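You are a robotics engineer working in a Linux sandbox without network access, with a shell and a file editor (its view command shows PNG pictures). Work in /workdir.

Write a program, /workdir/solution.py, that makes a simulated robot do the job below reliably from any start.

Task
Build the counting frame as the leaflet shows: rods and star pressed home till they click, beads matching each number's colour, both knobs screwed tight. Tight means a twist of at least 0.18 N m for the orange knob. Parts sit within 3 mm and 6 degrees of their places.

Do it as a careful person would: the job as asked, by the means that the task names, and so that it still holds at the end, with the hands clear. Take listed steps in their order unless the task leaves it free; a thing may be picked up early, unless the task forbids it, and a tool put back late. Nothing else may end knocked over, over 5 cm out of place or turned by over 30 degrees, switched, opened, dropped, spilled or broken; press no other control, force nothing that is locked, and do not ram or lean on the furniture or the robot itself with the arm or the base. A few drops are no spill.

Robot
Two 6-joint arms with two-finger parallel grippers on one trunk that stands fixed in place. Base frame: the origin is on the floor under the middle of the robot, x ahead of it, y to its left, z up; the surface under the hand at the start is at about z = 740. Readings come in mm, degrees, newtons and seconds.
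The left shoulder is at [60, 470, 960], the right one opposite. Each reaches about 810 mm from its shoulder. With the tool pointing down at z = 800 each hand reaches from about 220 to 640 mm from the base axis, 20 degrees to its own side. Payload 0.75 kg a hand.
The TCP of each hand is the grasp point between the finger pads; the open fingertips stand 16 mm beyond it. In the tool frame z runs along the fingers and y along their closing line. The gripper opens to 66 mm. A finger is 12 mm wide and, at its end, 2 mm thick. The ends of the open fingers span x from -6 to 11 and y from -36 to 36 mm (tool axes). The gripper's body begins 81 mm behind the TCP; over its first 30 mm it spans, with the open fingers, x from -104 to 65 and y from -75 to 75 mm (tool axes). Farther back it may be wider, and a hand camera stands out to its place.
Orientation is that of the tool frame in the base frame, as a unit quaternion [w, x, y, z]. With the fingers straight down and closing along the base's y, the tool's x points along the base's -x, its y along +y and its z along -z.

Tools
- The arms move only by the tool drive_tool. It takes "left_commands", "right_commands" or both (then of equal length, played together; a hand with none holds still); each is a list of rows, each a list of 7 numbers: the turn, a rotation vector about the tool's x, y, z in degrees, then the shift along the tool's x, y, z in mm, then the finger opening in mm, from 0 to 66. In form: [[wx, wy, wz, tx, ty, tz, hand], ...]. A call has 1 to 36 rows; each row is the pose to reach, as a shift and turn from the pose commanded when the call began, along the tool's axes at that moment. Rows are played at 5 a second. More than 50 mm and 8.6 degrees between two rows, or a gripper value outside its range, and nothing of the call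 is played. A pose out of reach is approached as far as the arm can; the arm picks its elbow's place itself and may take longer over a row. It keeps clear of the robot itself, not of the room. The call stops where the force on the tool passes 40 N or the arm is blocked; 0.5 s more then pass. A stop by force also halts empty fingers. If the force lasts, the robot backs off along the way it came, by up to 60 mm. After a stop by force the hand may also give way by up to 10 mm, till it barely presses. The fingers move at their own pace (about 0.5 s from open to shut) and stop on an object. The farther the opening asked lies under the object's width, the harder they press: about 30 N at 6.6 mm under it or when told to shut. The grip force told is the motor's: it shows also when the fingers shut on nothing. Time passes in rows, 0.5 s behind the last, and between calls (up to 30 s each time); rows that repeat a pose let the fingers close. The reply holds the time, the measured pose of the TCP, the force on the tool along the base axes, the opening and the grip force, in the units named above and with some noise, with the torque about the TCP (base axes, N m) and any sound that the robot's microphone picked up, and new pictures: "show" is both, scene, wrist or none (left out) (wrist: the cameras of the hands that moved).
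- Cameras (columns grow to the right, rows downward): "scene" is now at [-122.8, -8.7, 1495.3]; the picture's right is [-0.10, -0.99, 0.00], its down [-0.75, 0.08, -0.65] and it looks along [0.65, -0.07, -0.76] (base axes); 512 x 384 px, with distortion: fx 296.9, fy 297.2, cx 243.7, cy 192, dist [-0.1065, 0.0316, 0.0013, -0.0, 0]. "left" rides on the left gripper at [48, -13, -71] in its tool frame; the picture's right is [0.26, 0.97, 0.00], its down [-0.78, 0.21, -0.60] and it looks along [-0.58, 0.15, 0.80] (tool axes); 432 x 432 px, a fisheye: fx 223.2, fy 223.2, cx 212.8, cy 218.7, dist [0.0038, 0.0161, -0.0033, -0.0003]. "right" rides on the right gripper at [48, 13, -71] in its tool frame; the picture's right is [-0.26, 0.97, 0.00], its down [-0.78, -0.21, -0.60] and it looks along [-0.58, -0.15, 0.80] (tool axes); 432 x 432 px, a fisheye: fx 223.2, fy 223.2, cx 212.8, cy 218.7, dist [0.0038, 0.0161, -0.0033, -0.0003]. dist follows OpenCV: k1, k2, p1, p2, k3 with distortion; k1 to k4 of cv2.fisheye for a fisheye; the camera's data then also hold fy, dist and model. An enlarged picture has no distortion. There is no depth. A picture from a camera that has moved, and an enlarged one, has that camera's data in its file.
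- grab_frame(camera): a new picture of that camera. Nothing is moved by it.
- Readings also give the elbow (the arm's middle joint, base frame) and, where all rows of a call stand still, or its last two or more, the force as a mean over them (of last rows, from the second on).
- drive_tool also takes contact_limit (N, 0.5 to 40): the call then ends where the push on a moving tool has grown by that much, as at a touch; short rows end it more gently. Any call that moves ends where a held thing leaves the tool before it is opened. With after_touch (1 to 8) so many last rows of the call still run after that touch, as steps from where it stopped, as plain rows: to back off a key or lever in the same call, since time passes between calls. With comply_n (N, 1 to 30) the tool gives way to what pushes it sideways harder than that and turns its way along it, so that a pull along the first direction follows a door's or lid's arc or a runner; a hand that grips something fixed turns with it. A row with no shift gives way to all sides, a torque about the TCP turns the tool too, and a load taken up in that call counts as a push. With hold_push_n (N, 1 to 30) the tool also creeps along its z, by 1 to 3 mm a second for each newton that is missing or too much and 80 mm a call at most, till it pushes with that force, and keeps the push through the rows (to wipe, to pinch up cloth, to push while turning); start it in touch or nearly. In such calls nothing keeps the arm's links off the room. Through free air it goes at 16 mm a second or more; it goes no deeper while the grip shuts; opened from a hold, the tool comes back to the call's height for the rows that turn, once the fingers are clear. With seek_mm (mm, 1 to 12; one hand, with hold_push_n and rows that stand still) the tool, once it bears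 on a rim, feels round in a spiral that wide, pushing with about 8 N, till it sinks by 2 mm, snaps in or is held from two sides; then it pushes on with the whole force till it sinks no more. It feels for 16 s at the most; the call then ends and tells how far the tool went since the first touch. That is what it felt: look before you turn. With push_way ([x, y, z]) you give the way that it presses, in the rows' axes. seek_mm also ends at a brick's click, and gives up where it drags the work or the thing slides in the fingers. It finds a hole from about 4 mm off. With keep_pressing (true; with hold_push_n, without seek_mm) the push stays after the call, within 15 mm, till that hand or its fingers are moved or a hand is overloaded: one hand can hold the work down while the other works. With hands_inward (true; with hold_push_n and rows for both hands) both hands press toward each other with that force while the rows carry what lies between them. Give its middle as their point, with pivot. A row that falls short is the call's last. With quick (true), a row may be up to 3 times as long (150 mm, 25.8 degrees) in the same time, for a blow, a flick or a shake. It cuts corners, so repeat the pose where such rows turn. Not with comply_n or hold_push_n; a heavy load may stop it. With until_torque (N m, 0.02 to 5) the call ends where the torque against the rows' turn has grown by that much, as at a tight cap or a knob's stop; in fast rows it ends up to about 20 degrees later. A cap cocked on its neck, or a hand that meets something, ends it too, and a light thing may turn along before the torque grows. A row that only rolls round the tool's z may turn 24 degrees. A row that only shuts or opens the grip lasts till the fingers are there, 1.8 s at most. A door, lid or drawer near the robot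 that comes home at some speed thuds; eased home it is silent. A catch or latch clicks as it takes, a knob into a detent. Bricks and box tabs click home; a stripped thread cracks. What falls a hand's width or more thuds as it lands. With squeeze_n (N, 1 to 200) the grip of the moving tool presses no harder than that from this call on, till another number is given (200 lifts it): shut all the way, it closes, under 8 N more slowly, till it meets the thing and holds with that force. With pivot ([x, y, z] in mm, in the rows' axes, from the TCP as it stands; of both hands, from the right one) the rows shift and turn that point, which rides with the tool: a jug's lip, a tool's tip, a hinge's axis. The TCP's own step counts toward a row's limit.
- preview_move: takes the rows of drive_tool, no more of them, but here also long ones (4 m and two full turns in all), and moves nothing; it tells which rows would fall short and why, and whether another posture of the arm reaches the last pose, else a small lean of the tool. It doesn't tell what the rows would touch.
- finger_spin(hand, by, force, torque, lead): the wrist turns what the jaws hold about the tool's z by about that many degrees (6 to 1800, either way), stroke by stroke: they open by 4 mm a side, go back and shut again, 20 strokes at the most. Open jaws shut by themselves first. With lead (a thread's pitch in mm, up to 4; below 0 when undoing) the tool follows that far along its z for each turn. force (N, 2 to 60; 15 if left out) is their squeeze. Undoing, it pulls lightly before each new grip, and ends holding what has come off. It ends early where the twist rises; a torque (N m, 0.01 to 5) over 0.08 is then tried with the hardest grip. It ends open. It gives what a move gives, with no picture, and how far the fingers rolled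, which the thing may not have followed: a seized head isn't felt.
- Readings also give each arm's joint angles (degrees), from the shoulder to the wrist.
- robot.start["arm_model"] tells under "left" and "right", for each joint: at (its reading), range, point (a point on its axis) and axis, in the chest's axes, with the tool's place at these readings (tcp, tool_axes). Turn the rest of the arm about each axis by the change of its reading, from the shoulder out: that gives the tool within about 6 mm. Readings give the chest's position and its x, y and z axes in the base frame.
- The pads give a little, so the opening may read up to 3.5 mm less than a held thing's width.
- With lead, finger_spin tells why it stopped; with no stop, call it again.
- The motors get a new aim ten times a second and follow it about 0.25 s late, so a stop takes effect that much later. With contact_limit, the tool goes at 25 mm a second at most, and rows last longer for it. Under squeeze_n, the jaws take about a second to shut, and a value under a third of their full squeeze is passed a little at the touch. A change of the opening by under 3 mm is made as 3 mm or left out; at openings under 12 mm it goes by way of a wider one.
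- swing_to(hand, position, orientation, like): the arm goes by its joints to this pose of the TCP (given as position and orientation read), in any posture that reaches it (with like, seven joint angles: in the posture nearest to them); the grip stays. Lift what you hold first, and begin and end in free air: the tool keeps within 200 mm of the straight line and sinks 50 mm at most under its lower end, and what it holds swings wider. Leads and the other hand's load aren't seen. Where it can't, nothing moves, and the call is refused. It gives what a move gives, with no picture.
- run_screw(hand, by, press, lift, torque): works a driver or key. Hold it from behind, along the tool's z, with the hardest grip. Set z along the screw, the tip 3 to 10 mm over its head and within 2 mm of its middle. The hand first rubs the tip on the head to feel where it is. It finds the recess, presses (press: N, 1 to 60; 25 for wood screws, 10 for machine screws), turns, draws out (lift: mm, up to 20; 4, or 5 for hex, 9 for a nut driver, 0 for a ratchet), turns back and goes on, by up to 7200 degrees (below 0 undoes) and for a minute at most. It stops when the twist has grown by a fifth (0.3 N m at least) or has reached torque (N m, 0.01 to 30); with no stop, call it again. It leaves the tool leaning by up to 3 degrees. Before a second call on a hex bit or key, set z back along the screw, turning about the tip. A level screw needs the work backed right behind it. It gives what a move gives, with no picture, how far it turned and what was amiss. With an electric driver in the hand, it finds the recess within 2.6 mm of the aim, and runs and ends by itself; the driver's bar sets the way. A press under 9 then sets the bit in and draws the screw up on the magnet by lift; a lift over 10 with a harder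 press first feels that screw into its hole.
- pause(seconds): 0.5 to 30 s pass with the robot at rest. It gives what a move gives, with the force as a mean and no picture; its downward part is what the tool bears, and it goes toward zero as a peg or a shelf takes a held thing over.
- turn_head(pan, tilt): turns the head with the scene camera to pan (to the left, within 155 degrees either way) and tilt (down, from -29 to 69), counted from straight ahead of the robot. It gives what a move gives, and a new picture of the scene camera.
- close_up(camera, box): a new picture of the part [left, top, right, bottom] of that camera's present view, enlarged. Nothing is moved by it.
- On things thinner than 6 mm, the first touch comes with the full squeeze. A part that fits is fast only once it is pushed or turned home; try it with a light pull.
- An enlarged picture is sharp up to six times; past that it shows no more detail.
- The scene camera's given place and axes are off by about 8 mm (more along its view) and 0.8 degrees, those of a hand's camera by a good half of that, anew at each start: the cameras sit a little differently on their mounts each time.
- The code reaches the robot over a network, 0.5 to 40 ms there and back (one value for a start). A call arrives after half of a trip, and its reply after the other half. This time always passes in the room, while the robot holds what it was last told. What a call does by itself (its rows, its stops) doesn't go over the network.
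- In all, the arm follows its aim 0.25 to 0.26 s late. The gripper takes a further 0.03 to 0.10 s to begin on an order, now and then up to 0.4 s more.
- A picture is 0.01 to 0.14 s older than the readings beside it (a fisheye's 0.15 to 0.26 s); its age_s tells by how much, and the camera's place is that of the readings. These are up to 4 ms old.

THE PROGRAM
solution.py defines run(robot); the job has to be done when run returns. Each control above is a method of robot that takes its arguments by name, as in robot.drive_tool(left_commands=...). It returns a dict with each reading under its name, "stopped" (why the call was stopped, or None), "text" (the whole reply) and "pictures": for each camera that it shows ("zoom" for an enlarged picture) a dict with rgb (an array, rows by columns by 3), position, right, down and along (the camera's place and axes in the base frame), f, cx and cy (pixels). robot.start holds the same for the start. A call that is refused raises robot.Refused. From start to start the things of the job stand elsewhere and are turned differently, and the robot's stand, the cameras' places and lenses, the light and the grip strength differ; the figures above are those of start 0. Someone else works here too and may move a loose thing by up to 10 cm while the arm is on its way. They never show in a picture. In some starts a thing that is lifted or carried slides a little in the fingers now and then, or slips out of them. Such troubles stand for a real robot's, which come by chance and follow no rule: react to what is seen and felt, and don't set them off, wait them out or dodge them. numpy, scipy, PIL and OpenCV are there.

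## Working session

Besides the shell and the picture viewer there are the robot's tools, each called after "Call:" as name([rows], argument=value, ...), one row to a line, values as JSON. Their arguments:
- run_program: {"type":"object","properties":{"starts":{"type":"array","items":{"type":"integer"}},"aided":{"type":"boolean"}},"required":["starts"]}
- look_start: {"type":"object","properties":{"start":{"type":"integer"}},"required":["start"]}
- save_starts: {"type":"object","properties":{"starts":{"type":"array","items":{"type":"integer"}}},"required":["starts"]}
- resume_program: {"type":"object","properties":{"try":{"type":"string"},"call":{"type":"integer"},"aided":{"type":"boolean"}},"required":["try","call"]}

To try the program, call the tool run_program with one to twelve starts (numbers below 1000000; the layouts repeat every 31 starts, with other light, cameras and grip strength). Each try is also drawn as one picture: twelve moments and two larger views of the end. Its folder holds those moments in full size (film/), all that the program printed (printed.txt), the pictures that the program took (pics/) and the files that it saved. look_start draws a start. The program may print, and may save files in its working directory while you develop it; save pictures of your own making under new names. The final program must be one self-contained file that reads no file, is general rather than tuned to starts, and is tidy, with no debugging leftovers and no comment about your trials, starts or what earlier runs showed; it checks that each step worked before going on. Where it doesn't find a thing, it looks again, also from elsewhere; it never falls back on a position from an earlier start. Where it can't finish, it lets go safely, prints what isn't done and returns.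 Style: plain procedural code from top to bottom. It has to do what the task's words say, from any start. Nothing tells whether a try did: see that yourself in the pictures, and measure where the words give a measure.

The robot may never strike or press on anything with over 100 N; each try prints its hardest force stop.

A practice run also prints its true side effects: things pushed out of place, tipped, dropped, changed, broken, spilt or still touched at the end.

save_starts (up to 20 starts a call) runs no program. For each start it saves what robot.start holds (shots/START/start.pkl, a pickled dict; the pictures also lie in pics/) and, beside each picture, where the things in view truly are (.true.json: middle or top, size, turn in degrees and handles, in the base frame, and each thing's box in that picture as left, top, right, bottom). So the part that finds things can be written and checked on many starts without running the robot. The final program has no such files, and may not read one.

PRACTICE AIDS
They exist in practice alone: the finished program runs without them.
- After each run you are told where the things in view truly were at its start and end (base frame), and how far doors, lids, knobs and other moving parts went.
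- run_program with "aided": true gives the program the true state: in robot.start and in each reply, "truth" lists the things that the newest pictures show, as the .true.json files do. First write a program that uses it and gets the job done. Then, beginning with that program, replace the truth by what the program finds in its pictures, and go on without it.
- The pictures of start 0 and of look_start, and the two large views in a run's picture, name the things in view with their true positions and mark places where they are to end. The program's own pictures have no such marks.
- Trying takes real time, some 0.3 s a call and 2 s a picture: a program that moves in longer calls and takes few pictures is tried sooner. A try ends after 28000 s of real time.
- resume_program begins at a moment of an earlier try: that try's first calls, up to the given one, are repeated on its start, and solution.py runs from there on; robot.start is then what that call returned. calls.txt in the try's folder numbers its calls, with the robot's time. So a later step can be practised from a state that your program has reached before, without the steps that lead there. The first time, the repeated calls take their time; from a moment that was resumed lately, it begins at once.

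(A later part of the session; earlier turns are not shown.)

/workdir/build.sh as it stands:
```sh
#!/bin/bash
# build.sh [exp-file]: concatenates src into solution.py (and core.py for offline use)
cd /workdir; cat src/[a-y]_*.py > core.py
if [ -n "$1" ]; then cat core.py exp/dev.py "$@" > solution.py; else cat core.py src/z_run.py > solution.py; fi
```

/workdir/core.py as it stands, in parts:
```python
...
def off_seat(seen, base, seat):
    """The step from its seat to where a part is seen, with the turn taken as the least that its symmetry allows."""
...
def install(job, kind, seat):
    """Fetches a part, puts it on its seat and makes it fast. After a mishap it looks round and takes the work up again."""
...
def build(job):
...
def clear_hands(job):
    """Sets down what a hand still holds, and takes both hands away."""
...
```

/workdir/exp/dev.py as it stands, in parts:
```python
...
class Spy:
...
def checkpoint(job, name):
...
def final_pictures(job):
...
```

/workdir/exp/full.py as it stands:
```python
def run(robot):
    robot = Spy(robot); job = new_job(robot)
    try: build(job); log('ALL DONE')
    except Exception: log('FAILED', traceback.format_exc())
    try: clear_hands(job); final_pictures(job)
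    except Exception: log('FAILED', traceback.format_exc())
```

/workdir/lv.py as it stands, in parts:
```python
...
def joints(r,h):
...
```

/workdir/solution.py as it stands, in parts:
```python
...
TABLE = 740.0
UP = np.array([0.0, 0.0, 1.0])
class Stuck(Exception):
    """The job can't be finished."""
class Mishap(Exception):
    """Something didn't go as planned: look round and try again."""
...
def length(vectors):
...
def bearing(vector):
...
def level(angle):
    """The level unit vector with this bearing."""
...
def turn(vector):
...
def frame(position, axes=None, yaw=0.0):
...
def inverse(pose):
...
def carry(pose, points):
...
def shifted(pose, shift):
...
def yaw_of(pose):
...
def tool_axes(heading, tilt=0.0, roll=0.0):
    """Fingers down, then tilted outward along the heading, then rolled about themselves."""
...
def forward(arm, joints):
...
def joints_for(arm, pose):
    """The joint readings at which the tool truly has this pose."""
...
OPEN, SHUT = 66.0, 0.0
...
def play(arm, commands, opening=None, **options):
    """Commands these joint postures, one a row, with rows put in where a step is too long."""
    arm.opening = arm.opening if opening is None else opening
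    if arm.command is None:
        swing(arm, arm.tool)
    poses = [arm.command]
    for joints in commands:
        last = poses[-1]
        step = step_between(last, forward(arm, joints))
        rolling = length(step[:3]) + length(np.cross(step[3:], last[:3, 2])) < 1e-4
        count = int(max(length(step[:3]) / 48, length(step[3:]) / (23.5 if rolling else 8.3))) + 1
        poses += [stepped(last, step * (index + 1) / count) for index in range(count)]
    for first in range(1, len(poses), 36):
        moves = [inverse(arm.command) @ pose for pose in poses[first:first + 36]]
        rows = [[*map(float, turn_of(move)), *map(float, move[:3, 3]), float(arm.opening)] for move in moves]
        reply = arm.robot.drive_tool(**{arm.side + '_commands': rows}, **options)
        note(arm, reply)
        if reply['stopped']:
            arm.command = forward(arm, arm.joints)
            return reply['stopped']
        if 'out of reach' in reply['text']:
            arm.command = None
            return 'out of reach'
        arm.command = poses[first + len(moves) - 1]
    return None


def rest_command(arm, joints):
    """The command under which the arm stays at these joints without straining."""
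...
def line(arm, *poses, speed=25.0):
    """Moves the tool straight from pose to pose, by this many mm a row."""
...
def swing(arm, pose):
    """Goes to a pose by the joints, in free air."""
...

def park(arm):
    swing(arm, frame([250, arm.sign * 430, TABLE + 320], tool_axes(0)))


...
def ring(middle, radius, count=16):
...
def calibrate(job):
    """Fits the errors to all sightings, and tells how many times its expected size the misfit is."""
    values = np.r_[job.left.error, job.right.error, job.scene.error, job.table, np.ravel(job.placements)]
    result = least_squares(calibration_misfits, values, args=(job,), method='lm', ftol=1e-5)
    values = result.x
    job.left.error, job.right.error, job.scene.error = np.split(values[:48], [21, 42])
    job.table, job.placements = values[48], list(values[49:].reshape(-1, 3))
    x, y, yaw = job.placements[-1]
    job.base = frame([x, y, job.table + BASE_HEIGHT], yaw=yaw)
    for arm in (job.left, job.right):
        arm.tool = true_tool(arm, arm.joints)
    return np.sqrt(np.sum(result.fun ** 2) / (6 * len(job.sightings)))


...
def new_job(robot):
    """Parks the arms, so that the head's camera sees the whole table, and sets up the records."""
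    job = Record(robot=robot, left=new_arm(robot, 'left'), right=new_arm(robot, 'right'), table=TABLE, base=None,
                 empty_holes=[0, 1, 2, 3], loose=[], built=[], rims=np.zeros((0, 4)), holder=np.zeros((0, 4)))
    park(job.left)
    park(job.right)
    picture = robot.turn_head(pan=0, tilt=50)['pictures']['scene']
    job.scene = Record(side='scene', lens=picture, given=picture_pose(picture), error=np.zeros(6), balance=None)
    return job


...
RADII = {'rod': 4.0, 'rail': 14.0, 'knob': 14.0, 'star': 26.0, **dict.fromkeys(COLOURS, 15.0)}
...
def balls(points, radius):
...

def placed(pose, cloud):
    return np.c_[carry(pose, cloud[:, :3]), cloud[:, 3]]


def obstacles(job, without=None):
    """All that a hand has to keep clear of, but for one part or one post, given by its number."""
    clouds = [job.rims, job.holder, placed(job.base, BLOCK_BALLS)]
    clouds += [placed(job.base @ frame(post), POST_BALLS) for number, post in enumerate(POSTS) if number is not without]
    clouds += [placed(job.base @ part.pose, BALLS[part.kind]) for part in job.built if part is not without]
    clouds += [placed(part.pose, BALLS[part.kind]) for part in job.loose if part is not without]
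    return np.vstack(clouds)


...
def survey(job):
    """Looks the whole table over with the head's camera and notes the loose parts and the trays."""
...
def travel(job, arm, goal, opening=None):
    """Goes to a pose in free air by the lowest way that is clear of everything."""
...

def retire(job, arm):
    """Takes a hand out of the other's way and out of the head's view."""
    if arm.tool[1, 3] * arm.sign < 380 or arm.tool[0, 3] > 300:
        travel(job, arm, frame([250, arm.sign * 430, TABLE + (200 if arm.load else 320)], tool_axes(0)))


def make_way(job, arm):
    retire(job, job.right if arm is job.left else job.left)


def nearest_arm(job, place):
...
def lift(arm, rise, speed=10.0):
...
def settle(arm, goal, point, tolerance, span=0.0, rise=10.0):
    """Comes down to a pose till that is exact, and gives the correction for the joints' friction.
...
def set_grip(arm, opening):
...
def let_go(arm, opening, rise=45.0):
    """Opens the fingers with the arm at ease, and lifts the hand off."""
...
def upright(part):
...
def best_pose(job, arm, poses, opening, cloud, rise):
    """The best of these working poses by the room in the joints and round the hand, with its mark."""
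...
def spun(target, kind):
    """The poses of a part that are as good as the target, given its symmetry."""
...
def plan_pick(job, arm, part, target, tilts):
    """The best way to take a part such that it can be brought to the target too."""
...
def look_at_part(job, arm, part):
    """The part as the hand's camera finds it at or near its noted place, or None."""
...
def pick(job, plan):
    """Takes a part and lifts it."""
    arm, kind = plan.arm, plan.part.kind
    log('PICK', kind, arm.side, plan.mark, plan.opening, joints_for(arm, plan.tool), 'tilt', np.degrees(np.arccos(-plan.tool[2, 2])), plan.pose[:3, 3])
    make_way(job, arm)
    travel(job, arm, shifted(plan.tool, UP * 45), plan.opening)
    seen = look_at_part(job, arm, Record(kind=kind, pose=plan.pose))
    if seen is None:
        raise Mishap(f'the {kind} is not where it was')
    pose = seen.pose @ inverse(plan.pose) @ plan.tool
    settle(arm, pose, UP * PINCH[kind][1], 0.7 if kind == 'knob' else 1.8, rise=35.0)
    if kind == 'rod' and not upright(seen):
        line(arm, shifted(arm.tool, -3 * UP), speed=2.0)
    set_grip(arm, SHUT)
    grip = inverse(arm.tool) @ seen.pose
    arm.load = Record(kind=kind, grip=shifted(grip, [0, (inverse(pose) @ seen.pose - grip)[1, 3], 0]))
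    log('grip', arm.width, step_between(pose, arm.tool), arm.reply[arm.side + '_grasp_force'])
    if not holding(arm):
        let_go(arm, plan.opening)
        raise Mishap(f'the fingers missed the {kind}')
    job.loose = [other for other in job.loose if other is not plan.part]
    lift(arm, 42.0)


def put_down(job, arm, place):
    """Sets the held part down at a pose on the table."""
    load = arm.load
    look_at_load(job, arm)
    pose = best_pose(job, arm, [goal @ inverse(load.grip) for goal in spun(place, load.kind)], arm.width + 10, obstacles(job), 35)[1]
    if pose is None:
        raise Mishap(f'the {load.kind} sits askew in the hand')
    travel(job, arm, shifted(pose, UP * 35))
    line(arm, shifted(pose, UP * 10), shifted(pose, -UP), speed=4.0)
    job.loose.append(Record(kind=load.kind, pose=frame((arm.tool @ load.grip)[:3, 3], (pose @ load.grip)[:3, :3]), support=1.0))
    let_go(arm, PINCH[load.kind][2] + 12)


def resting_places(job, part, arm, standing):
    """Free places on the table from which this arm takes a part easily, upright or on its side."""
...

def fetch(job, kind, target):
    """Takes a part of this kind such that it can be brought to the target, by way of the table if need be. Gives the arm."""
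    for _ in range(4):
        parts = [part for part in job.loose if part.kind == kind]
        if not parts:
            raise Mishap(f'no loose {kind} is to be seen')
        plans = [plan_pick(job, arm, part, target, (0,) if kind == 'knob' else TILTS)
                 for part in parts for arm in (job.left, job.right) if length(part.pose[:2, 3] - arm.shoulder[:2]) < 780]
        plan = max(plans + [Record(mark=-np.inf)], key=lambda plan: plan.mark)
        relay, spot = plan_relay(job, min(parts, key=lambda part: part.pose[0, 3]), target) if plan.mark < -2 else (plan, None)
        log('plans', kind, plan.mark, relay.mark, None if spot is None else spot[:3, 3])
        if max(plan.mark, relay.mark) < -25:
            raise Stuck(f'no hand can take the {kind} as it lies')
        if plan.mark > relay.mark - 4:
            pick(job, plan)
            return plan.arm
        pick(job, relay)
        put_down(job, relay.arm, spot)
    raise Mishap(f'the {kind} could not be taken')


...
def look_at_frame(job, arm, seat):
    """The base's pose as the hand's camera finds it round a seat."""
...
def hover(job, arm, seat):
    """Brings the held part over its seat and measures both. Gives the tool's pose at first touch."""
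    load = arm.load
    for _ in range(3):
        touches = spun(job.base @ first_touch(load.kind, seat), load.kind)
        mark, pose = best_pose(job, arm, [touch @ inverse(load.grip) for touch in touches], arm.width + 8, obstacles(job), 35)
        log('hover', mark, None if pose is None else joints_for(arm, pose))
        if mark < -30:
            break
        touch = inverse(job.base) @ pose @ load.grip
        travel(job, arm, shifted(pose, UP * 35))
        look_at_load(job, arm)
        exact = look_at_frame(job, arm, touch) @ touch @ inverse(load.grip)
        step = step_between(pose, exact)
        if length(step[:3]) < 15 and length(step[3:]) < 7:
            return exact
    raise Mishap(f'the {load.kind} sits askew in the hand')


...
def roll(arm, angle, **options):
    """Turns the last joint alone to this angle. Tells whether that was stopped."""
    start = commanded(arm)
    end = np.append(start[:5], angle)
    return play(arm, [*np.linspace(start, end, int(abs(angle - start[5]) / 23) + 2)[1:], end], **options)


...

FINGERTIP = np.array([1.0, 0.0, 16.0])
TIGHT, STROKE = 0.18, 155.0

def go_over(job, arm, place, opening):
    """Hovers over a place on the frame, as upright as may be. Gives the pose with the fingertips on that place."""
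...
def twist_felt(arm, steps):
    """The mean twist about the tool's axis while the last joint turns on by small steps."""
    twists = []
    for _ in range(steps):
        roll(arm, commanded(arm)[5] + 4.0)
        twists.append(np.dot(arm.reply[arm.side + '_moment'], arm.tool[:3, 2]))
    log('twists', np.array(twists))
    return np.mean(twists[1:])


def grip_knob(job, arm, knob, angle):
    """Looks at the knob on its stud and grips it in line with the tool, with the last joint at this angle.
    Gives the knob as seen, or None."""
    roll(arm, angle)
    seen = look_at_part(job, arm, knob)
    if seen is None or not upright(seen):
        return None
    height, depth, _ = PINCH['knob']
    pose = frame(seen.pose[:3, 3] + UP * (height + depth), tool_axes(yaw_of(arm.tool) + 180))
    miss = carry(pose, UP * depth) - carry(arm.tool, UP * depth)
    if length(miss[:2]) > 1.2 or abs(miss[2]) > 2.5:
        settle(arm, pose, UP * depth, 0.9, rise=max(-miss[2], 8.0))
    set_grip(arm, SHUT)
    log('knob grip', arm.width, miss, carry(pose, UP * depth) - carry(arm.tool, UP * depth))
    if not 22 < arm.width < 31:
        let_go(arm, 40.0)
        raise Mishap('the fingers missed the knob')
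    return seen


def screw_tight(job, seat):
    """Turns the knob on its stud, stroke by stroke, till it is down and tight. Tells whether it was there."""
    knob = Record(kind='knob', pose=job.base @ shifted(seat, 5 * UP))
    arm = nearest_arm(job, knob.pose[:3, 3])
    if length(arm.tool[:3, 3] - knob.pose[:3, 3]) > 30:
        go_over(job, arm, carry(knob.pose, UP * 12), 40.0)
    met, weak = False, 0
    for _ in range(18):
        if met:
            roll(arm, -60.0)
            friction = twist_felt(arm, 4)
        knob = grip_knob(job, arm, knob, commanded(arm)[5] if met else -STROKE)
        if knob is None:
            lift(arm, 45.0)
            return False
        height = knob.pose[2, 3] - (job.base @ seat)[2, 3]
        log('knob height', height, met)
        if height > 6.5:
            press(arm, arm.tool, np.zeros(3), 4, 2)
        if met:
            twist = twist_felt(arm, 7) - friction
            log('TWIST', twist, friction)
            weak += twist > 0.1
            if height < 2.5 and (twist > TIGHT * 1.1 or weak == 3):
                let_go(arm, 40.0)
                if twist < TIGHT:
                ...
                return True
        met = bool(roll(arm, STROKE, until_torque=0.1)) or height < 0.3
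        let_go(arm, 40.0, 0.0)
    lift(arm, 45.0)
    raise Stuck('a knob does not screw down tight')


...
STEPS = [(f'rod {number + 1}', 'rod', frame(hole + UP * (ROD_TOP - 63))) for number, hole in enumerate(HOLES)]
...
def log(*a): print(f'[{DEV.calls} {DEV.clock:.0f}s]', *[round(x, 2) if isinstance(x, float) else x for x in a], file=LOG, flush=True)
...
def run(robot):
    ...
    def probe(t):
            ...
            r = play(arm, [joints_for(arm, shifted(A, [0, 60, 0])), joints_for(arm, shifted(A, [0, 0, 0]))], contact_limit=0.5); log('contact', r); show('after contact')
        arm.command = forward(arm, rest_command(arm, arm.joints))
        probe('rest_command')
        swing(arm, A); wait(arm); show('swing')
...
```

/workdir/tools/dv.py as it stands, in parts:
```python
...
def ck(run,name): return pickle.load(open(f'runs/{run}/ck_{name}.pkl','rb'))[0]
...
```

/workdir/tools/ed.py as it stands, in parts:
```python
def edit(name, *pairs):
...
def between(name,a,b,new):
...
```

```bash
cd /workdir && ls shots shots/0 shots/0/pics; python3 - <<'EOF'
import json,glob,os
T=json.load(open(glob.glob(f'shots/0/**/*scene*.true.json',recursive=True)[0])); print(str(T)[:500])
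EOF
```

```text
shots:
0
1
10
11
12
13
14
15
16
17
18
19
2
3
31
32
33
34
4
5
6
7
8
9

shots/0:
pics
start.pkl

shots/0/pics:
000_left.json
000_left.png
000_left.true.json
000_right.json
000_right.png
000_right.true.json
000_scene.json
000_scene.png
000_scene.true.json
{'time_s': 0.0, 'things': [{'name': 'counting frame base', 'centre': [506.0, 61.0, 813.0], 'size': [290.0, 120.0, 147.0], 'yaw': -25.0, 'tilt': 0, 'foot_top_z': [740.0, 887.0], 'box': [169, 143, 239, 241]}, {'name': 'purple bead', 'centre': [570.0, 311.0, 754.0], 'size': [30.0, 30.0, 18.0], 'yaw': -87.0, 'tilt': 0, 'foot_top_z': [745.0, 763.0], 'box': [129, 187, 139, 195]}, {'name': 'blue bead', 'centre': [434.0, 369.0, 754.0], 'size': [30.0, 30.0, 18.0], 'yaw': -87.0, 'tilt': 0, 'foot_top_z': [
```

```bash
cd /workdir && python3 - <<'EOF'
import json,glob,os
for s in sorted(int(d) for d in os.listdir('shots')):
    T={}
    for f in glob.glob(f'shots/{s}/pics/*.true.json'):
        for t in json.load(open(f))['things']: T[(t['name'],tuple(t['centre']))]=t
    T=list(T.values())
    print(s,[(t['name'][-4:],[int(x) for x in t['centre']],int(t['yaw']),t['tilt']) for t in T if 'rail' in t['name'] or 'base' in t['name'] or t['tilt']>3 or (t['name'].endswith('bead') and t['centre'][2]!=754)])
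EOF
```

```text
0 [('base', [506, 61, 813], -25, 0), ('rail', [524, -163, 761], -17, 12)]
1 [('base', [565, 29, 813], -102, 0), ('rail', [365, -94, 750], -81, 0)]
2 [('base', [495, 56, 813], -30, 0), ('rail', [548, -223, 763], 2, 0)]
3 [('base', [517, -68, 813], 145, 0), ('rail', [560, -330, 763], 0, 0)]
4 [('base', [497, 54, 813], -24, 0), ('rail', [560, -230, 763], 0, 0)]
5 [('base', [523, 56, 813], -171, 0), ('rail', [499, -130, 750], 7, 0)]
6 [('base', [545, 72, 813], -97, 0), ('rail', [543, -192, 765], 165, 2)]
7 [('base', [554, -99, 813], -83, 0), ('rail', [561, -339, 763], -3, 0)]
8 [('base', [553, 83, 813], -65, 0), ('rail', [559, -411, 752], 179, 9)]
9 [('base', [506, 12, 813], -48, 0), ('rail', [560, -230, 763], 0, 0)]
10 [('base', [527, -12, 813], -89, 0), ('rail', [560, -280, 763], 0, 0)]
11 [('base', [585, 20, 813], 91, 0), ('rail', [533, -225, 765], 168, 1)]
12 [('base', [508, -14, 813], -162, 0), ('rail', [560, -330, 763], 0, 0)]
13 [('base', [545, -2, 813], -171, 0), ('rail', [589, -213, 761], -21, 9)]
14 [('base', [536, 103, 813], -126, 0), ('rail', [503, -116, 764], -117, 6)]
15 [('base', [502, 24, 813], 18, 0), ('rail', [494, -151, 750], 178, 0)]
16 [('base', [527, -33, 813], 50, 0), ('rail', [533, -212, 757], -179, 35)]
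17 [('base', [503, 41, 813], -84, 0), ('rail', [511, -451, 761], -13, 9)]
18 [('base', [513, 54, 813], -132, 0), ('rail', [535, -205, 765], -1, 0)]
19 [('base', [495, 37, 813], -66, 0), ('rail', [555, -236, 763], -2, 0)]
31 [('base', [506, 61, 813], -25, 0), ('rail', [524, -164, 761], -17, 12)]
32 [('base', [565, 29, 813], -102, 0), ('rail', [365, -94, 750], -81, 0)]
33 [('base', [495, 56, 813], -30, 0), ('rail', [548, -223, 763], 2, 0)]
34 [('base', [517, -68, 813], 145, 0), ('rail', [560, -330, 763], 0, 0)]
```

```bash
cd /workdir && cat tools/ed.py && python3 - <<'EOF'
import sys; sys.path.insert(0,'tools')
from ed import *
edit('b_motion',("""            arm.command = forward(arm, arm.joints)
            return reply['stopped']""","""            arm.command = forward(arm, rest_command(arm, arm.joints))
            return reply['stopped']"""))
edit('g_survey',("""

def placed(pose""","""SHOULDER_BALLS = balls([ring([60, side, height], 75, 20)[0] for side in (470, -470) for height in range(850, 1000, 25)], 15.0)


def placed(pose"""),("clouds = [job.rims, job.holder, placed","clouds = [SHOULDER_BALLS, job.rims, job.holder, placed"))
between('h_hand','def retire','def make_way','''def retire(job, arm):
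    """Takes a hand out of the other's way and out of the head's view. A load is kept low and crosswise."""
    if arm.tool[1, 3] * arm.sign < 380 or arm.tool[0, 3] > 300:
        pose = frame([270, arm.sign * 430, TABLE + 210], tool_axes(90 * np.sign(-arm.joints[5]))) if arm.load else parked(arm)
        travel(job, arm, pose)
        swing(arm, pose)


''')
between('b_motion','def park',None,'''def parked(arm):
    return frame([250, arm.sign * 430, TABLE + 320], tool_axes(0))
''')
edit('e_calibration',("park(arm)","swing(arm, parked(arm))"),("""    park(job.left)
    park(job.right)
""","""    for arm in (job.left, job.right):
        swing(arm, parked(arm))
"""))
edit('i_drag',("park(arm)","swing(arm, parked(arm))"))
edit('k_place',("""        travel(job, arm, shifted(pose, UP * 35))
        look_at_load""","""        hiding = load.kind == 'rail' and pose[:3, :3] @ arm.mount[:3, 3] @ job.base[:3, 1] > 0
        travel(job, arm, shifted(pose, UP * 35 + hiding * 50 * job.base[:3, 1]))
        look_at_load"""),
('''"""Brings the held part over its seat and measures both. Gives the tool's pose at first touch."""''',
 '''"""Brings the held part over its seat, or beside it where it would hide the digits, and measures both.
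    Gives the tool's pose at first touch."""'''),
("""    return play(arm, [*np.linspace(start, end, int(abs(angle - start[5]) / 23) + 2)[1:], end], **options)
""","""    stopped = play(arm, [*np.linspace(start, end, int(abs(angle - start[5]) / 23) + 2)[1:], end], **options)
    if stopped:
        arm.command = forward(arm, np.append(start[:5], arm.joints[5]))
    return bool(stopped)
"""))
edit('j_pick',("""def fetch(job, kind, target):""",'''def on_edge(pose):
    """The pose of a leaning rail once it is tipped up onto its edge."""
    facing = level(bearing(pose[:3, 2]))
    foot = carry(pose, [0, -RADII['rail'] * np.sign(pose[2, 1]), -6])
    return frame(foot + 6 * facing + RADII['rail'] * UP, np.c_[np.cross(UP, facing), UP, facing])


def lay_flat(job, rail):
    """Pinches a leaning rail by its upper edge, and lets it tip onto its underside in a free place."""
    arm, cloud, edge = nearest_arm(job, rail.pose[:3, 3]), obstacles(job, rail), on_edge(rail.pose)
    holds = [frame(edge[:3, 3] + along * edge[:3, 0] + 6 * UP, tool_axes(yaw_of(edge) + spin, tilt)) @ frame(-FINGERTIP)
             for along in (0, -40, 40) for spin in (0, 180) for tilt in (0, 20)]
    hold = inverse(edge) @ best_pose(job, arm, holds, 58.0, cloud, 45)[1]
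    make_way(job, arm)
    travel(job, arm, shifted(edge @ hold, UP * 45), 58.0)
    seen = look_at_part(job, arm, rail)
    if seen is None:
        raise Mishap('the rail is not where it was')
    settle(arm, on_edge(seen.pose) @ hold, FINGERTIP, 1.8, rise=35.0)
    set_grip(arm, SHUT)
    log('edge grip', arm.width)
    if arm.width > 7:
        job.loose, arm.load = [part for part in job.loose if part is not rail], Record(kind='rail', grip=inverse(hold))
        lift(arm, 42.0)
        places = sorted(resting_places(job, rail, arm, True), key=lambda place: length(place[:2, 3] - arm.tool[:2, 3]))
        tipped = [goal @ frame(9 * UP, turn([45, 0, 0])) @ hold for place in places[:6] for goal in spun(place, 'rail')]
        pose = best_pose(job, arm, tipped, 24.0, cloud, 35)[1]
        log('tipped', None if pose is None else joints_for(arm, pose))
        if pose is None:
            raise Stuck('there is no room to lay the rail flat')
        travel(job, arm, shifted(pose, UP * 35))
        line(arm, pose, speed=5.0)
    let_go(arm, 24.0, 0.0)
    line(arm, arm.tool @ frame(-25 * UP), speed=5.0)
    lift(arm, 30.0)
    retire(job, arm)
    survey(job)


def fetch(job, kind, target):'''),
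("""        plans = [plan_pick(job, arm, part, target, (0,)""","""        if kind == 'rail' and not upright(parts[0]):
            lay_flat(job, parts[0])
            continue
        plans = [plan_pick(job, arm, part, target, (0,)"""),
("""FLIP = ""","""FINGERTIP = np.array([1.0, 0.0, 16.0])
FLIP = """))
edit('l_fasten',("FINGERTIP = np.array([1.0, 0.0, 16.0])\n",""),
("twists.append(np.dot(","twists.append(-np.dot("),
('''"""The mean twist about the tool's axis while the last joint turns on by small steps."""''','''"""The mean twist against the last joint while that turns on by small steps."""'''),
("""    if seen is None or not upright(seen):
        return None
""","""    if seen is None:
        raise Mishap('the knob is not where it was')
"""),
('''with the last joint at this angle.
    Gives the knob as seen, or None."""''','''with the last joint at this angle.
    Gives the knob as seen."""'''),
("""        go_over(job, arm, carry(knob.pose, UP * 12), 40.0)
""","""        go_over(job, arm, carry(knob.pose, UP * 12), 40.0)
        base = look_at_frame(job, arm, seat)
        knob = look_at_part(job, arm, Record(kind='knob', pose=base @ shifted(seat, 3 * UP)))
        if knob is None or not upright(knob):
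            return False
"""),
("""        if knob is None:
            lift(arm, 45.0)
            return False
        height""","""        height"""),
("met = bool(roll(arm, STROKE, until_torque=0.1)) or","met = roll(arm, STROKE, until_torque=0.1) or"))
EOF
cat > src/z_run.py <<'EOF'


def run(robot):
    job = new_job(robot)
    for action in (build, clear_hands):
        try:
            action(job)
        except (Stuck, Mishap, robot.Refused) as trouble:
            print(f'Stopped: {trouble}.')
    missing = [name for name, _, _ in STEPS[len(job.built):]]
    print('Not done: ' + ', '.join(missing) + '.' if missing else 'The counting frame is built.')
EOF
./build.sh exp/full.py; python3 tools/lint.py solution.py | tail -3
```

```text
def edit(name, *pairs):
    s=open(f'/workdir/src/{name}.py').read()
    for a,b in pairs:
        assert s.count(a)==1,(name,a,s.count(a))
        s=s.replace(a,b)
    open(f'/workdir/src/{name}.py','w').write(s)
def between(name,a,b,new):
    s=open(f'/workdir/src/{name}.py').read(); i=s.index(a); j=s.index(b,i) if b else len(s)
    open(f'/workdir/src/{name}.py','w').write(s[:i]+new+s[j:])
undefined []
unused ['POST_TOP', '_', 'balls_of', 'restore', 'star_point', 'stroke_outline', 'time']
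dups {'fitted', 'look'}
```

```bash
cd /workdir && python3 - <<'EOF'
import sys; sys.path.insert(0,'tools')
from dv import *
import core,time
job=ck('032_start16','the_top_rail')
rail=[p for p in job.loose if p.kind=='rail'][0]
arm, cloud, edge = nearest_arm(job, rail.pose[:3, 3]), obstacles(job, rail), on_edge(rail.pose)
print(edge)
holds = [frame(edge[:3, 3] + along * edge[:3, 0] + 6 * UP, tool_axes(yaw_of(edge) + spin, tilt)) @ frame(-FINGERTIP)
             for along in (0, -40, 40) for spin in (0, 180) for tilt in (0, 20)]
m,p=best_pose(job, arm, holds, 58.0, cloud, 45); print(m,p,joints_for(arm,p))
hold=inverse(edge)@p
t=time.time()
places = sorted(resting_places(job, rail, arm, True), key=lambda place: length(place[:2, 3] - p[:2, 3])); print(time.time()-t,[q[:2,3] for q in places])
tipped = [goal @ frame(9 * UP, turn([45, 0, 0])) @ hold for place in places[:6] for goal in spun(place, 'rail')]
m,pose = best_pose(job, arm, tipped, 24.0, cloud, 35); print(m,pose,joints_for(arm,pose))
EOF
cat > exp/top.py <<'EOF'
def assemble(job):
    for name, kind, seat in STEPS[14 + len(job.built):]:
        checkpoint(job, name.replace(' ', '_'))
        install(job, kind, seat)
        job.built.append(Record(kind=kind, pose=seat))
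EOF
cat >> exp/dev.py <<'EOF'
def final_check(job):
    name, kind, seat = STEPS[-1]
    arm = nearest_arm(job, job.base[:3, 3])
    go_over(job, arm, carry(job.base @ seat, 8 * UP), 40.0)
    base = look_at_frame(job, arm, seat)
    seen = look_at_part(job, arm, Record(kind=kind, pose=base @ seat))
    log('FINAL star off', None if seen is None else off_seat(seen, base, seat))
    retire(job, arm)
EOF
cat > exp/full.py <<'EOF'
def run(robot):
    robot = Spy(robot); job = new_job(robot)
    try: build(job); log('ALL DONE'); final_check(job)
    except Exception: log('FAILED', traceback.format_exc())
    try: clear_hands(job); final_pictures(job)
    except Exception: log('FAILED', traceback.format_exc())
EOF
cat > tools/sum.sh <<'EOF'
#!/bin/bash
for d in /workdir/runs/$1_*; do echo "== $(basename $d) $(grep -m1 -oE '^\[[0-9 s]+\] grip [0-9. ]+$' $d/log.txt)"; grep -E "MISHAP|FAILED|ALL DONE|TWIST|NOT THERE|Stuck|Error|FINAL|  \* " $d/log.txt | grep -vE "heard: snap$|torque grew" | cut -c1-${2:-170} | head -${3:-14}; done
EOF
chmod +x tools/sum.sh; ./build.sh exp/top.py exp/full.py
```

```text
[[  -1.      0.     -0.07  530.1 ]
 [  -0.07    0.      1.   -204.6 ]
 [   0.      1.      0.    754.17]
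 [   0.      0.      0.      1.  ]]
1.301397015481788 [[  -1.     -0.07    0.    491.2 ]
 [  -0.07    1.      0.   -207.27]
 [  -0.      0.     -1.    776.17]
 [   0.      0.      0.      1.  ]] [31.99 43.33 78.74 -2.06 58.16 25.99]
0.12727999687194824 [array([ 430., -150.]), array([ 460., -120.]), array([ 400., -180.]), array([ 370., -210.]), array([ 310., -240.])]
1.8981255917661375 [[  -0.75   -0.47   -0.47  440.89]
 [  -0.66    0.53    0.53 -157.39]
 [   0.      0.71   -0.71  770.74]
 [   0.      0.      0.      1.  ]] [ 24.15  52.89  73.81  41.98  75.74 -39.34]
```

Call:
run_program(starts=[3,16,8,14])

```text
start 3: the program ran to its end; ended at 517 s after 406 calls; force stops 0; side effects: none; picture: runs/034_start3/film.png
truly, at the start (base frame, mm): counting frame base middle [517.0, -68.0, 813.0], turned 145.0 degrees; purple bead middle [580.0, 236.0, 754.0], turned 95.0 degrees; blue bead middle [461.0, 293.0, 754.0], turned -90.0 degrees; blue bead middle [659.0, 260.0, 754.0], turned -90.0 degrees; red bead middle [508.0, 254.0, 754.0], turned 74.0 degrees; red bead middle [659.0, 194.0, 754.0], turned -90.0 degrees; red bead middle [527.0, 326.0, 754.0], turned -90.0 degrees; green bead middle [461.0, 227.0, 754.0], turned -90.0 degrees; green bead middle [659.0, 326.0, 754.0], turned -90.0 degrees; green bead middle [527.0, 194.0, 754.0], turned -90.0 degrees; green bead middle [593.0, 293.0, 754.0], turned -90.0 degrees; top rail middle [560.0, -330.0, 763.0], turned 0.0 degrees; bead rod middle [485.0, -478.0, 812.0], turned -90.0 degrees; bead rod middle [535.0, -478.0, 812.0], turned -90.0 degrees; bead rod middle [585.0, -478.0, 812.0], turned -90.0 degrees; bead rod middle [635.0, -478.0, 812.0], turned -90.0 degrees
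truly, at the end (base frame, mm): counting frame base middle [271.0, -8.0, 813.0], turned 94.0 degrees; purple bead middle [580.0, 236.0, 754.0], turned 95.0 degrees; blue bead middle [461.0, 293.0, 754.0], turned -90.0 degrees; blue bead middle [659.0, 260.0, 754.0], turned -90.0 degrees; red bead middle [508.0, 254.0, 754.0], turned 74.0 degrees; red bead middle [659.0, 194.0, 754.0], turned -90.0 degrees; red bead middle [527.0, 326.0, 754.0], turned -90.0 degrees; green bead middle [461.0, 227.0, 754.0], turned -90.0 degrees; green bead middle [659.0, 326.0, 754.0], turned -90.0 degrees; green bead middle [527.0, 194.0, 754.0], turned -90.0 degrees; green bead middle [593.0, 293.0, 754.0], turned -90.0 degrees; top rail middle [254.0, -10.0, 878.0], turned 94.0 degrees; bead rod middle [485.0, -478.0, 812.0], turned -90.0 degrees; bead rod middle [535.0, -478.0, 812.0], turned -90.0 degrees; bead rod middle [585.0, -478.0, 812.0], turned -90.0 degrees; bead rod middle [635.0, -478.0, 812.0], turned -90.0 degrees

start 16: the program ran to its end; ended at 538 s after 415 calls; force stops 0; side effects: none; picture: runs/034_start16/film.png
truly, at the start (base frame, mm): counting frame base middle [527.0, -33.0, 813.0], turned 50.0 degrees; purple bead middle [574.0, 273.0, 754.0], turned -89.0 degrees; blue bead middle [441.0, 337.0, 754.0], turned -89.0 degrees; blue bead middle [639.0, 308.0, 754.0], turned -89.0 degrees; red bead middle [507.0, 305.0, 754.0], turned -89.0 degrees; red bead middle [641.0, 242.0, 754.0], turned -89.0 degrees; red bead middle [506.0, 371.0, 754.0], turned -89.0 degrees; green bead middle [442.0, 271.0, 754.0], turned -89.0 degrees; green bead middle [638.0, 374.0, 754.0], turned -89.0 degrees; green bead middle [509.0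, 239.0, 754.0], turned -89.0 degrees; green bead middle [576.0, 362.0, 754.0], turned 78.0 degrees; top rail middle [533.0, -212.0, 757.0], turned -179.0 degrees; bead rod middle [485.0, -428.0, 812.0], turned -90.0 degrees; bead rod middle [535.0, -428.0, 812.0], turned -90.0 degrees; bead rod middle [585.0, -428.0, 812.0], turned -90.0 degrees; bead rod middle [635.0, -428.0, 812.0], turned -90.0 degrees
truly, at the end (base frame, mm): counting frame base middle [279.0, -15.0, 813.0], turned 83.0 degrees; purple bead middle [574.0, 273.0, 754.0], turned -89.0 degrees; blue bead middle [441.0, 337.0, 754.0], turned -89.0 degrees; blue bead middle [639.0, 308.0, 754.0], turned -89.0 degrees; red bead middle [507.0, 305.0, 754.0], turned -89.0 degrees; red bead middle [641.0, 242.0, 754.0], turned -89.0 degrees; red bead middle [506.0, 371.0, 754.0], turned -89.0 degrees; green bead middle [442.0, 271.0, 754.0], turned -89.0 degrees; green bead middle [638.0, 374.0, 754.0], turned -89.0 degrees; green bead middle [509.0, 239.0, 754.0], turned -89.0 degrees; green bead middle [576.0, 362.0, 754.0], turned 78.0 degrees; top rail middle [261.0, -13.0, 878.0], turned -97.0 degrees; bead rod middle [485.0, -428.0, 812.0], turned -90.0 degrees; bead rod middle [535.0, -428.0, 812.0], turned -90.0 degrees; bead rod middle [585.0, -428.0, 812.0], turned -90.0 degrees; bead rod middle [635.0, -428.0, 812.0], turned -90.0 degrees

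start 8: the program ran to its end; ended at 1052 s after 686 calls; force stops 0; side effects: none; picture: runs/034_start8/film.png
truly, at the start (base frame, mm): counting frame base middle [553.0, 83.0, 813.0], turned -65.0 degrees; purple bead middle [593.0, 377.0, 754.0], turned -90.0 degrees; blue bead middle [461.0, 443.0, 754.0], turned -90.0 degrees; blue bead middle [659.0, 410.0, 754.0], turned -90.0 degrees; red bead middle [527.0, 410.0, 754.0], turned -90.0 degrees; red bead middle [659.0, 344.0, 754.0], turned -90.0 degrees; red bead middle [527.0, 476.0, 754.0], turned -90.0 degrees; green bead middle [461.0, 377.0, 754.0], turned -90.0 degrees; green bead middle [659.0, 476.0, 754.0], turned -90.0 degrees; green bead middle [527.0, 344.0, 754.0], turned -90.0 degrees; green bead middle [593.0, 443.0, 754.0], turned -90.0 degrees; top rail middle [559.0, -411.0, 752.0], turned 179.0 degrees; bead rod middle [485.0, -328.0, 812.0], turned -90.0 degrees; bead rod middle [535.0, -328.0, 812.0], turned -90.0 degrees; bead rod middle [585.0, -328.0, 812.0], turned -90.0 degrees; bead rod middle [635.0, -328.0, 812.0], turned -90.0 degrees
truly, at the end (base frame, mm): counting frame base middle [292.0, -3.0, 813.0], turned -90.0 degrees; purple bead middle [598.0, 402.0, 754.0], turned -84.0 degrees; blue bead middle [460.0, 454.0, 754.0], turned -84.0 degrees; blue bead middle [661.0, 441.0, 754.0], turned -84.0 degrees; red bead middle [529.0, 428.0, 754.0], turned -84.0 degrees; red bead middle [667.0, 375.0, 754.0], turned -84.0 degrees; red bead middle [522.0, 493.0, 754.0], turned -84.0 degrees; green bead middle [467.0, 388.0, 754.0], turned -84.0 degrees; green bead middle [654.0, 507.0, 754.0], turned -84.0 degrees; green bead middle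 [536.0, 362.0, 754.0], turned -84.0 degrees; green bead middle [592.0, 467.0, 754.0], turned -84.0 degrees; top rail middle [309.0, -4.0, 878.0], turned -90.0 degrees; bead rod middle [446.0, -102.0, 812.0], turned -99.0 degrees; bead rod middle [491.0, -100.0, 812.0], turned -83.0 degrees; bead rod middle [547.0, -93.0, 812.0], turned -85.0 degrees; bead rod middle [593.0, -89.0, 812.0], turned -100.0 degrees

start 14: the program ran to its end; ended at 704 s after 511 calls; force stops 0; side effects: none; picture: runs/034_start14/film.png
truly, at the start (base frame, mm): counting frame base middle [536.0, 103.0, 813.0], turned -126.0 degrees; purple bead middle [591.0, 398.0, 754.0], turned 10.0 degrees; blue bead middle [461.0, 443.0, 754.0], turned -90.0 degrees; blue bead middle [659.0, 410.0, 754.0], turned -90.0 degrees; red bead middle [507.0, 407.0, 754.0], turned -15.0 degrees; red bead middle [659.0, 344.0, 754.0], turned -90.0 degrees; red bead middle [527.0, 476.0, 754.0], turned -90.0 degrees; green bead middle [461.0, 377.0, 754.0], turned -90.0 degrees; green bead middle [659.0, 476.0, 754.0], turned -90.0 degrees; green bead middle [527.0, 344.0, 754.0], turned -90.0 degrees; green bead middle [583.0, 462.0, 754.0], turned 76.0 degrees; top rail middle [503.0, -116.0, 764.0], turned -117.0 degrees; bead rod middle [480.0, -328.0, 812.0], turned -90.0 degrees; bead rod middle [530.0, -328.0, 812.0], turned -90.0 degrees; bead rod middle [580.0, -328.0, 812.0], turned -90.0 degrees; bead rod middle [629.0, -328.0, 812.0], turned -90.0 degrees
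truly, at the end (base frame, mm): counting frame base middle [276.0, 19.0, 813.0], turned -89.0 degrees; purple bead middle [600.0, 394.0, 754.0], turned 11.0 degrees; blue bead middle [470.0, 437.0, 754.0], turned -89.0 degrees; blue bead middle [668.0, 407.0, 754.0], turned -89.0 degrees; red bead middle [516.0, 402.0, 754.0], turned -14.0 degrees; red bead middle [669.0, 341.0, 754.0], turned -89.0 degrees; red bead middle [535.0, 471.0, 754.0], turned -89.0 degrees; green bead middle [471.0, 371.0, 754.0], turned -89.0 degrees; green bead middle [667.0, 474.0, 754.0], turned -89.0 degrees; green bead middle [537.0, 339.0, 754.0], turned -89.0 degrees; green bead middle [591.0, 458.0, 754.0], turned 77.0 degrees; top rail middle [293.0, 20.0, 878.0], turned -89.0 degrees; bead rod middle [480.0, -328.0, 812.0], turned -90.0 degrees; bead rod middle [530.0, -328.0, 812.0], turned -90.0 degrees; bead rod middle [580.0, -328.0, 812.0], turned -90.0 degrees; bead rod middle [629.0, -328.0, 812.0], turned -90.0 degrees
```

```bash
cd /workdir; tools/sum.sh 034
```

```text
== 034_start14 [60 70s] grip 17.3 33.6
[220 330s] TWIST 0.0 0.02
[241 355s] TWIST 0.02 -0.02
[262 380s] TWIST -0.0 0.03
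[281 400s] TWIST -0.0 0.02
[302 426s] TWIST -0.02 0.03
[321 446s] TWIST -0.02 0.03
[324 451s]   * drive_tool heard: thud
[332 459s] MISHAP the knob is not where it was
[348 475s] NOT THERE knob
[364 496s] MISHAP the left hand came down on something
[380 519s] MISHAP the left hand came down on something
[396 541s] MISHAP the left hand came down on something
[412 564s] MISHAP the left hand came down on something
[428 586s] MISHAP the left hand came down on something
== 034_start16 [55 63s] grip 17.6 33.5
[164 236s] MISHAP the base is not where it was
[186 268s] MISHAP the base is not where it was
[208 293s] MISHAP the base is not where it was
[230 319s] MISHAP the base is not where it was
[252 344s] MISHAP the base is not where it was
[274 369s] MISHAP the base is not where it was
[296 395s] MISHAP the base is not where it was
[318 420s] MISHAP the base is not where it was
[340 446s] MISHAP the base is not where it was
[362 472s] MISHAP the base is not where it was
[384 497s] MISHAP the base is not where it was
[406 523s] MISHAP the base is not where it was
[406 523s] FAILED Traceback (most recent call last):
    try: build(job); log('ALL DONE'); final_check(job)
== 034_start3 [56 65s] grip 17.7 24.0
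[153 218s] MISHAP the base is not where it was
[175 243s] MISHAP the base is not where it was
[197 267s] MISHAP the base is not where it was
[219 293s] MISHAP the base is not where it was
[242 319s] MISHAP the base is not where it was
[264 344s] MISHAP the base is not where it was
[286 369s] MISHAP the base is not where it was
[308 394s] MISHAP the base is not where it was
[330 420s] MISHAP the base is not where it was
[352 445s] MISHAP the base is not where it was
[374 470s] MISHAP the base is not where it was
[397 496s] MISHAP the base is not where it was
[397 496s] FAILED Traceback (most recent call last):
    try: build(job); log('ALL DONE'); final_check(job)
== 034_start8 [61 71s] grip 17.4 32.7
[179 256s] MISHAP the knob is not where it was
[286 422s] TWIST 0.33 0.0
[295 435s] NOT THERE knob
[332 495s] MISHAP the knob is not where it was
[367 552s] MISHAP the knob is not where it was
[402 606s] MISHAP the knob is not where it was
[437 662s] MISHAP the knob is not where it was
[472 716s] MISHAP the knob is not where it was
[507 770s] MISHAP the knob is not where it was
[542 827s] MISHAP the knob is not where it was
[578 884s] MISHAP the knob is not where it was
[613 938s] MISHAP the knob is not where it was
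[648 992s] MISHAP the knob is not where it was
[683 1046s] MISHAP the knob is not where it was
```

View /workdir/runs/034_start8/film.png

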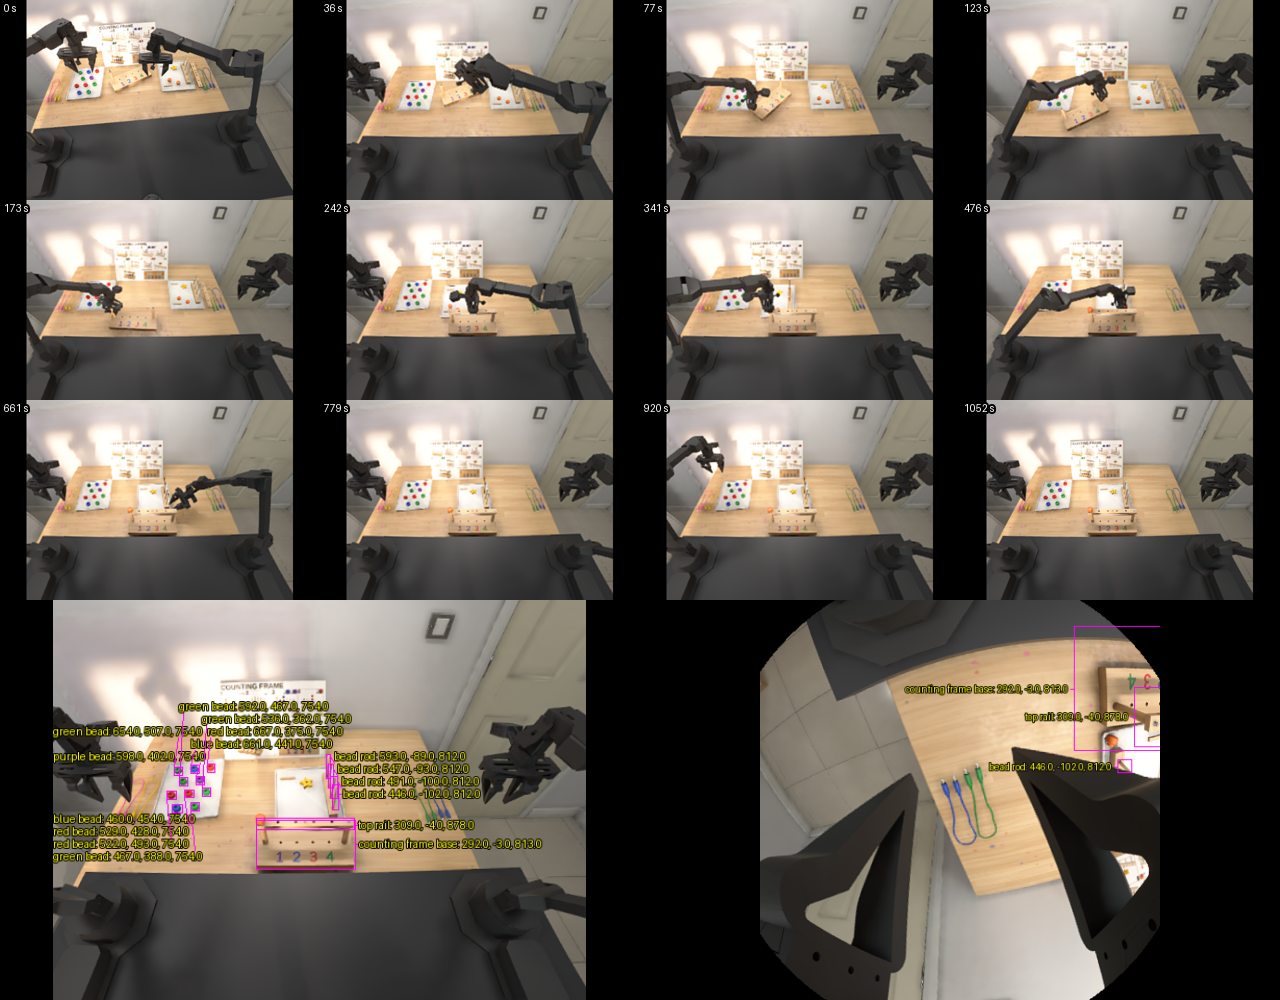

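```bash
cd /workdir && awk '/calibration/{f=1} f' runs/034_start8/log.txt | cut -c1-420 | head -32; ls runs/034_start8/film | head -20
```

```text
[149 208s] calibration 0.8 [294.77  -1.17 -89.17] 740.2
[154 208s] survey [('rod', 635, -317, 812, 1.0, 0.97), ('rod', 542, -322, 812, 1.0, 0.91), ('rod', 592, -321, 812, 1.0, 0.84), ('rod', 491, -322, 812, 1.0, 0.83), ('rail', 560, -401, 756, 1.0, 1.0), ('knob', 508, -190, 756, 1.0, 1.0), ('knob', 476, -249, 755, 1.0, 0.98), ('star', 638, -247, 750, 1.0, 1.0), ('purple', 591, 386, 752, 1.0, 1.0), ('blue', 657, 420, 752, 1.0, 1.0), ('blue', 458, 451, 751, 1.0, 0.97), ('re
[154 208s] CHECKPOINT the_top_rail
[154 208s] plans rail -12.51 -167.83 [400.  -60.  754.2]
[154 208s] PICK rail right -12.51 46.0 [10.59 45.5  76.8  -9.47 61.28  9.94] tilt 7.52 [ 559.93 -400.99  756.35]
[157 217s] look rail support 1.0 132 step [ 5.35 -3.72 -7.5  -1.36 -0.15  0.33]
[158 220s]    settle [-3.71 -0.49  0.61 -0.   -0.   -0.1 ]
[159 222s]    settle [-0.99 -1.07 -1.19 -0.    0.    0.02]
[160 224s] grip 27.0 [ 1.69  1.86  1.91  0.19 -0.13 -0.24] 33.7
[161 225s] hover 2.75 [ 61.36  39.42  59.41  -0.82  82.72 -34.8 ]
[164 231s] load rail support 0.88 128 1 step [-0.92  0.4  -0.73 -0.06  1.66  1.23] grip [ 0.76  0.4  12.94]
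[165 231s] frame 0.73 156 1 [-3.61  1.47  0.61 -0.04  0.01  0.41]
[166 233s]    settle [-1.87 -0.85  2.57  0.    0.    0.24]
[167 236s]    settle [-0.34  0.03 -1.76  0.   -0.   -0.09]
[168 238s]    mate [0. 0. 0.] [-0.1  -1.54 -6.96 -0.    0.    0.26] depth 1.04 [-2.1 -5.6  6.4] 27.0
[169 240s]    mate [0. 0. 0.] [-0.35 -0.15 -2.32  0.   -0.    0.1 ] depth 5.68 [-3.2 -5.5 -2.3] 27.0
[170 242s] slid 19.0 17.57 [-1.4 -2.3 -3.1]
[175 247s] frame 0.76 139 1 [-0.42 -0.06  0.62 -0.03  0.02  0.16]
[176 247s] look rail support 0.82 103 step [ 0.01 -0.5   0.11 -0.21  0.53  0.13]
[176 247s] rail off [ 0.01 -0.5   0.11 -0.21  0.53  0.13]
[176 247s] CHECKPOINT knob_1
[176 247s] plans knob -49.17 0.98 [430.   90.  752.2]
[176 247s] PICK knob right 0.98 46.0 [ 37.81  52.01  69.35 -24.65  81.16 130.81] tilt 30.36 [ 476.17 -248.62  755.3 ]
[179 256s] look knob support 0.0 0 step [0. 0. 0. 0. 0. 0.]
[179 256s] MISHAP the knob is not where it was
[191 266s] survey [('rod', 472, 25, 812, 1.0, 0.64), ('knob', 434, 155, 756, 1.0, 1.0), ('star', 568, 100, 749, 1.0, 1.0), ('purple', 596, 411, 752, 1.0, 0.98), ('blue', 658, 452, 752, 1.0, 1.0), ('blue', 456, 461, 752, 1.0, 1.0), ('red', 666, 386, 752, 1.0, 1.0), ('red', 527, 436, 751, 1.0, 1.0), ('red', 519, 502, 752, 1.0, 1.0), ('green', 650, 517, 752, 1.0, 1.0), ('green', 588, 477, 752, 1.0, 1.0), ('green', 535, 
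[191 266s] plans knob 5.8 5.8 None
[191 266s] PICK knob left 5.8 46.0 [-39.62  41.51  83.86  -4.01  52.02   5.96] tilt 0.88 [433.95 154.91 756.05]
[194 274s] look knob support 0.9 56 step [-2.53 -1.1  -1.56  0.47 -0.95 -0.  ]
[195 277s]    settle [-2.26  0.85 -0.22  0.    0.    0.15]
[196 279s]    settle [-1.54  0.23 -0.25  0.    0.   -0.21]
[197 281s]    settle [ 1.25 -1.26  2.47 -0.   -0.    0.01]
00_0s.png
01_36s.png
02_77s.png
03_123s.png
04_173s.png
05_242s.png
06_341s.png
07_476s.png
08_661s.png
09_779s.png
10_920s.png
11_1052s.png
```

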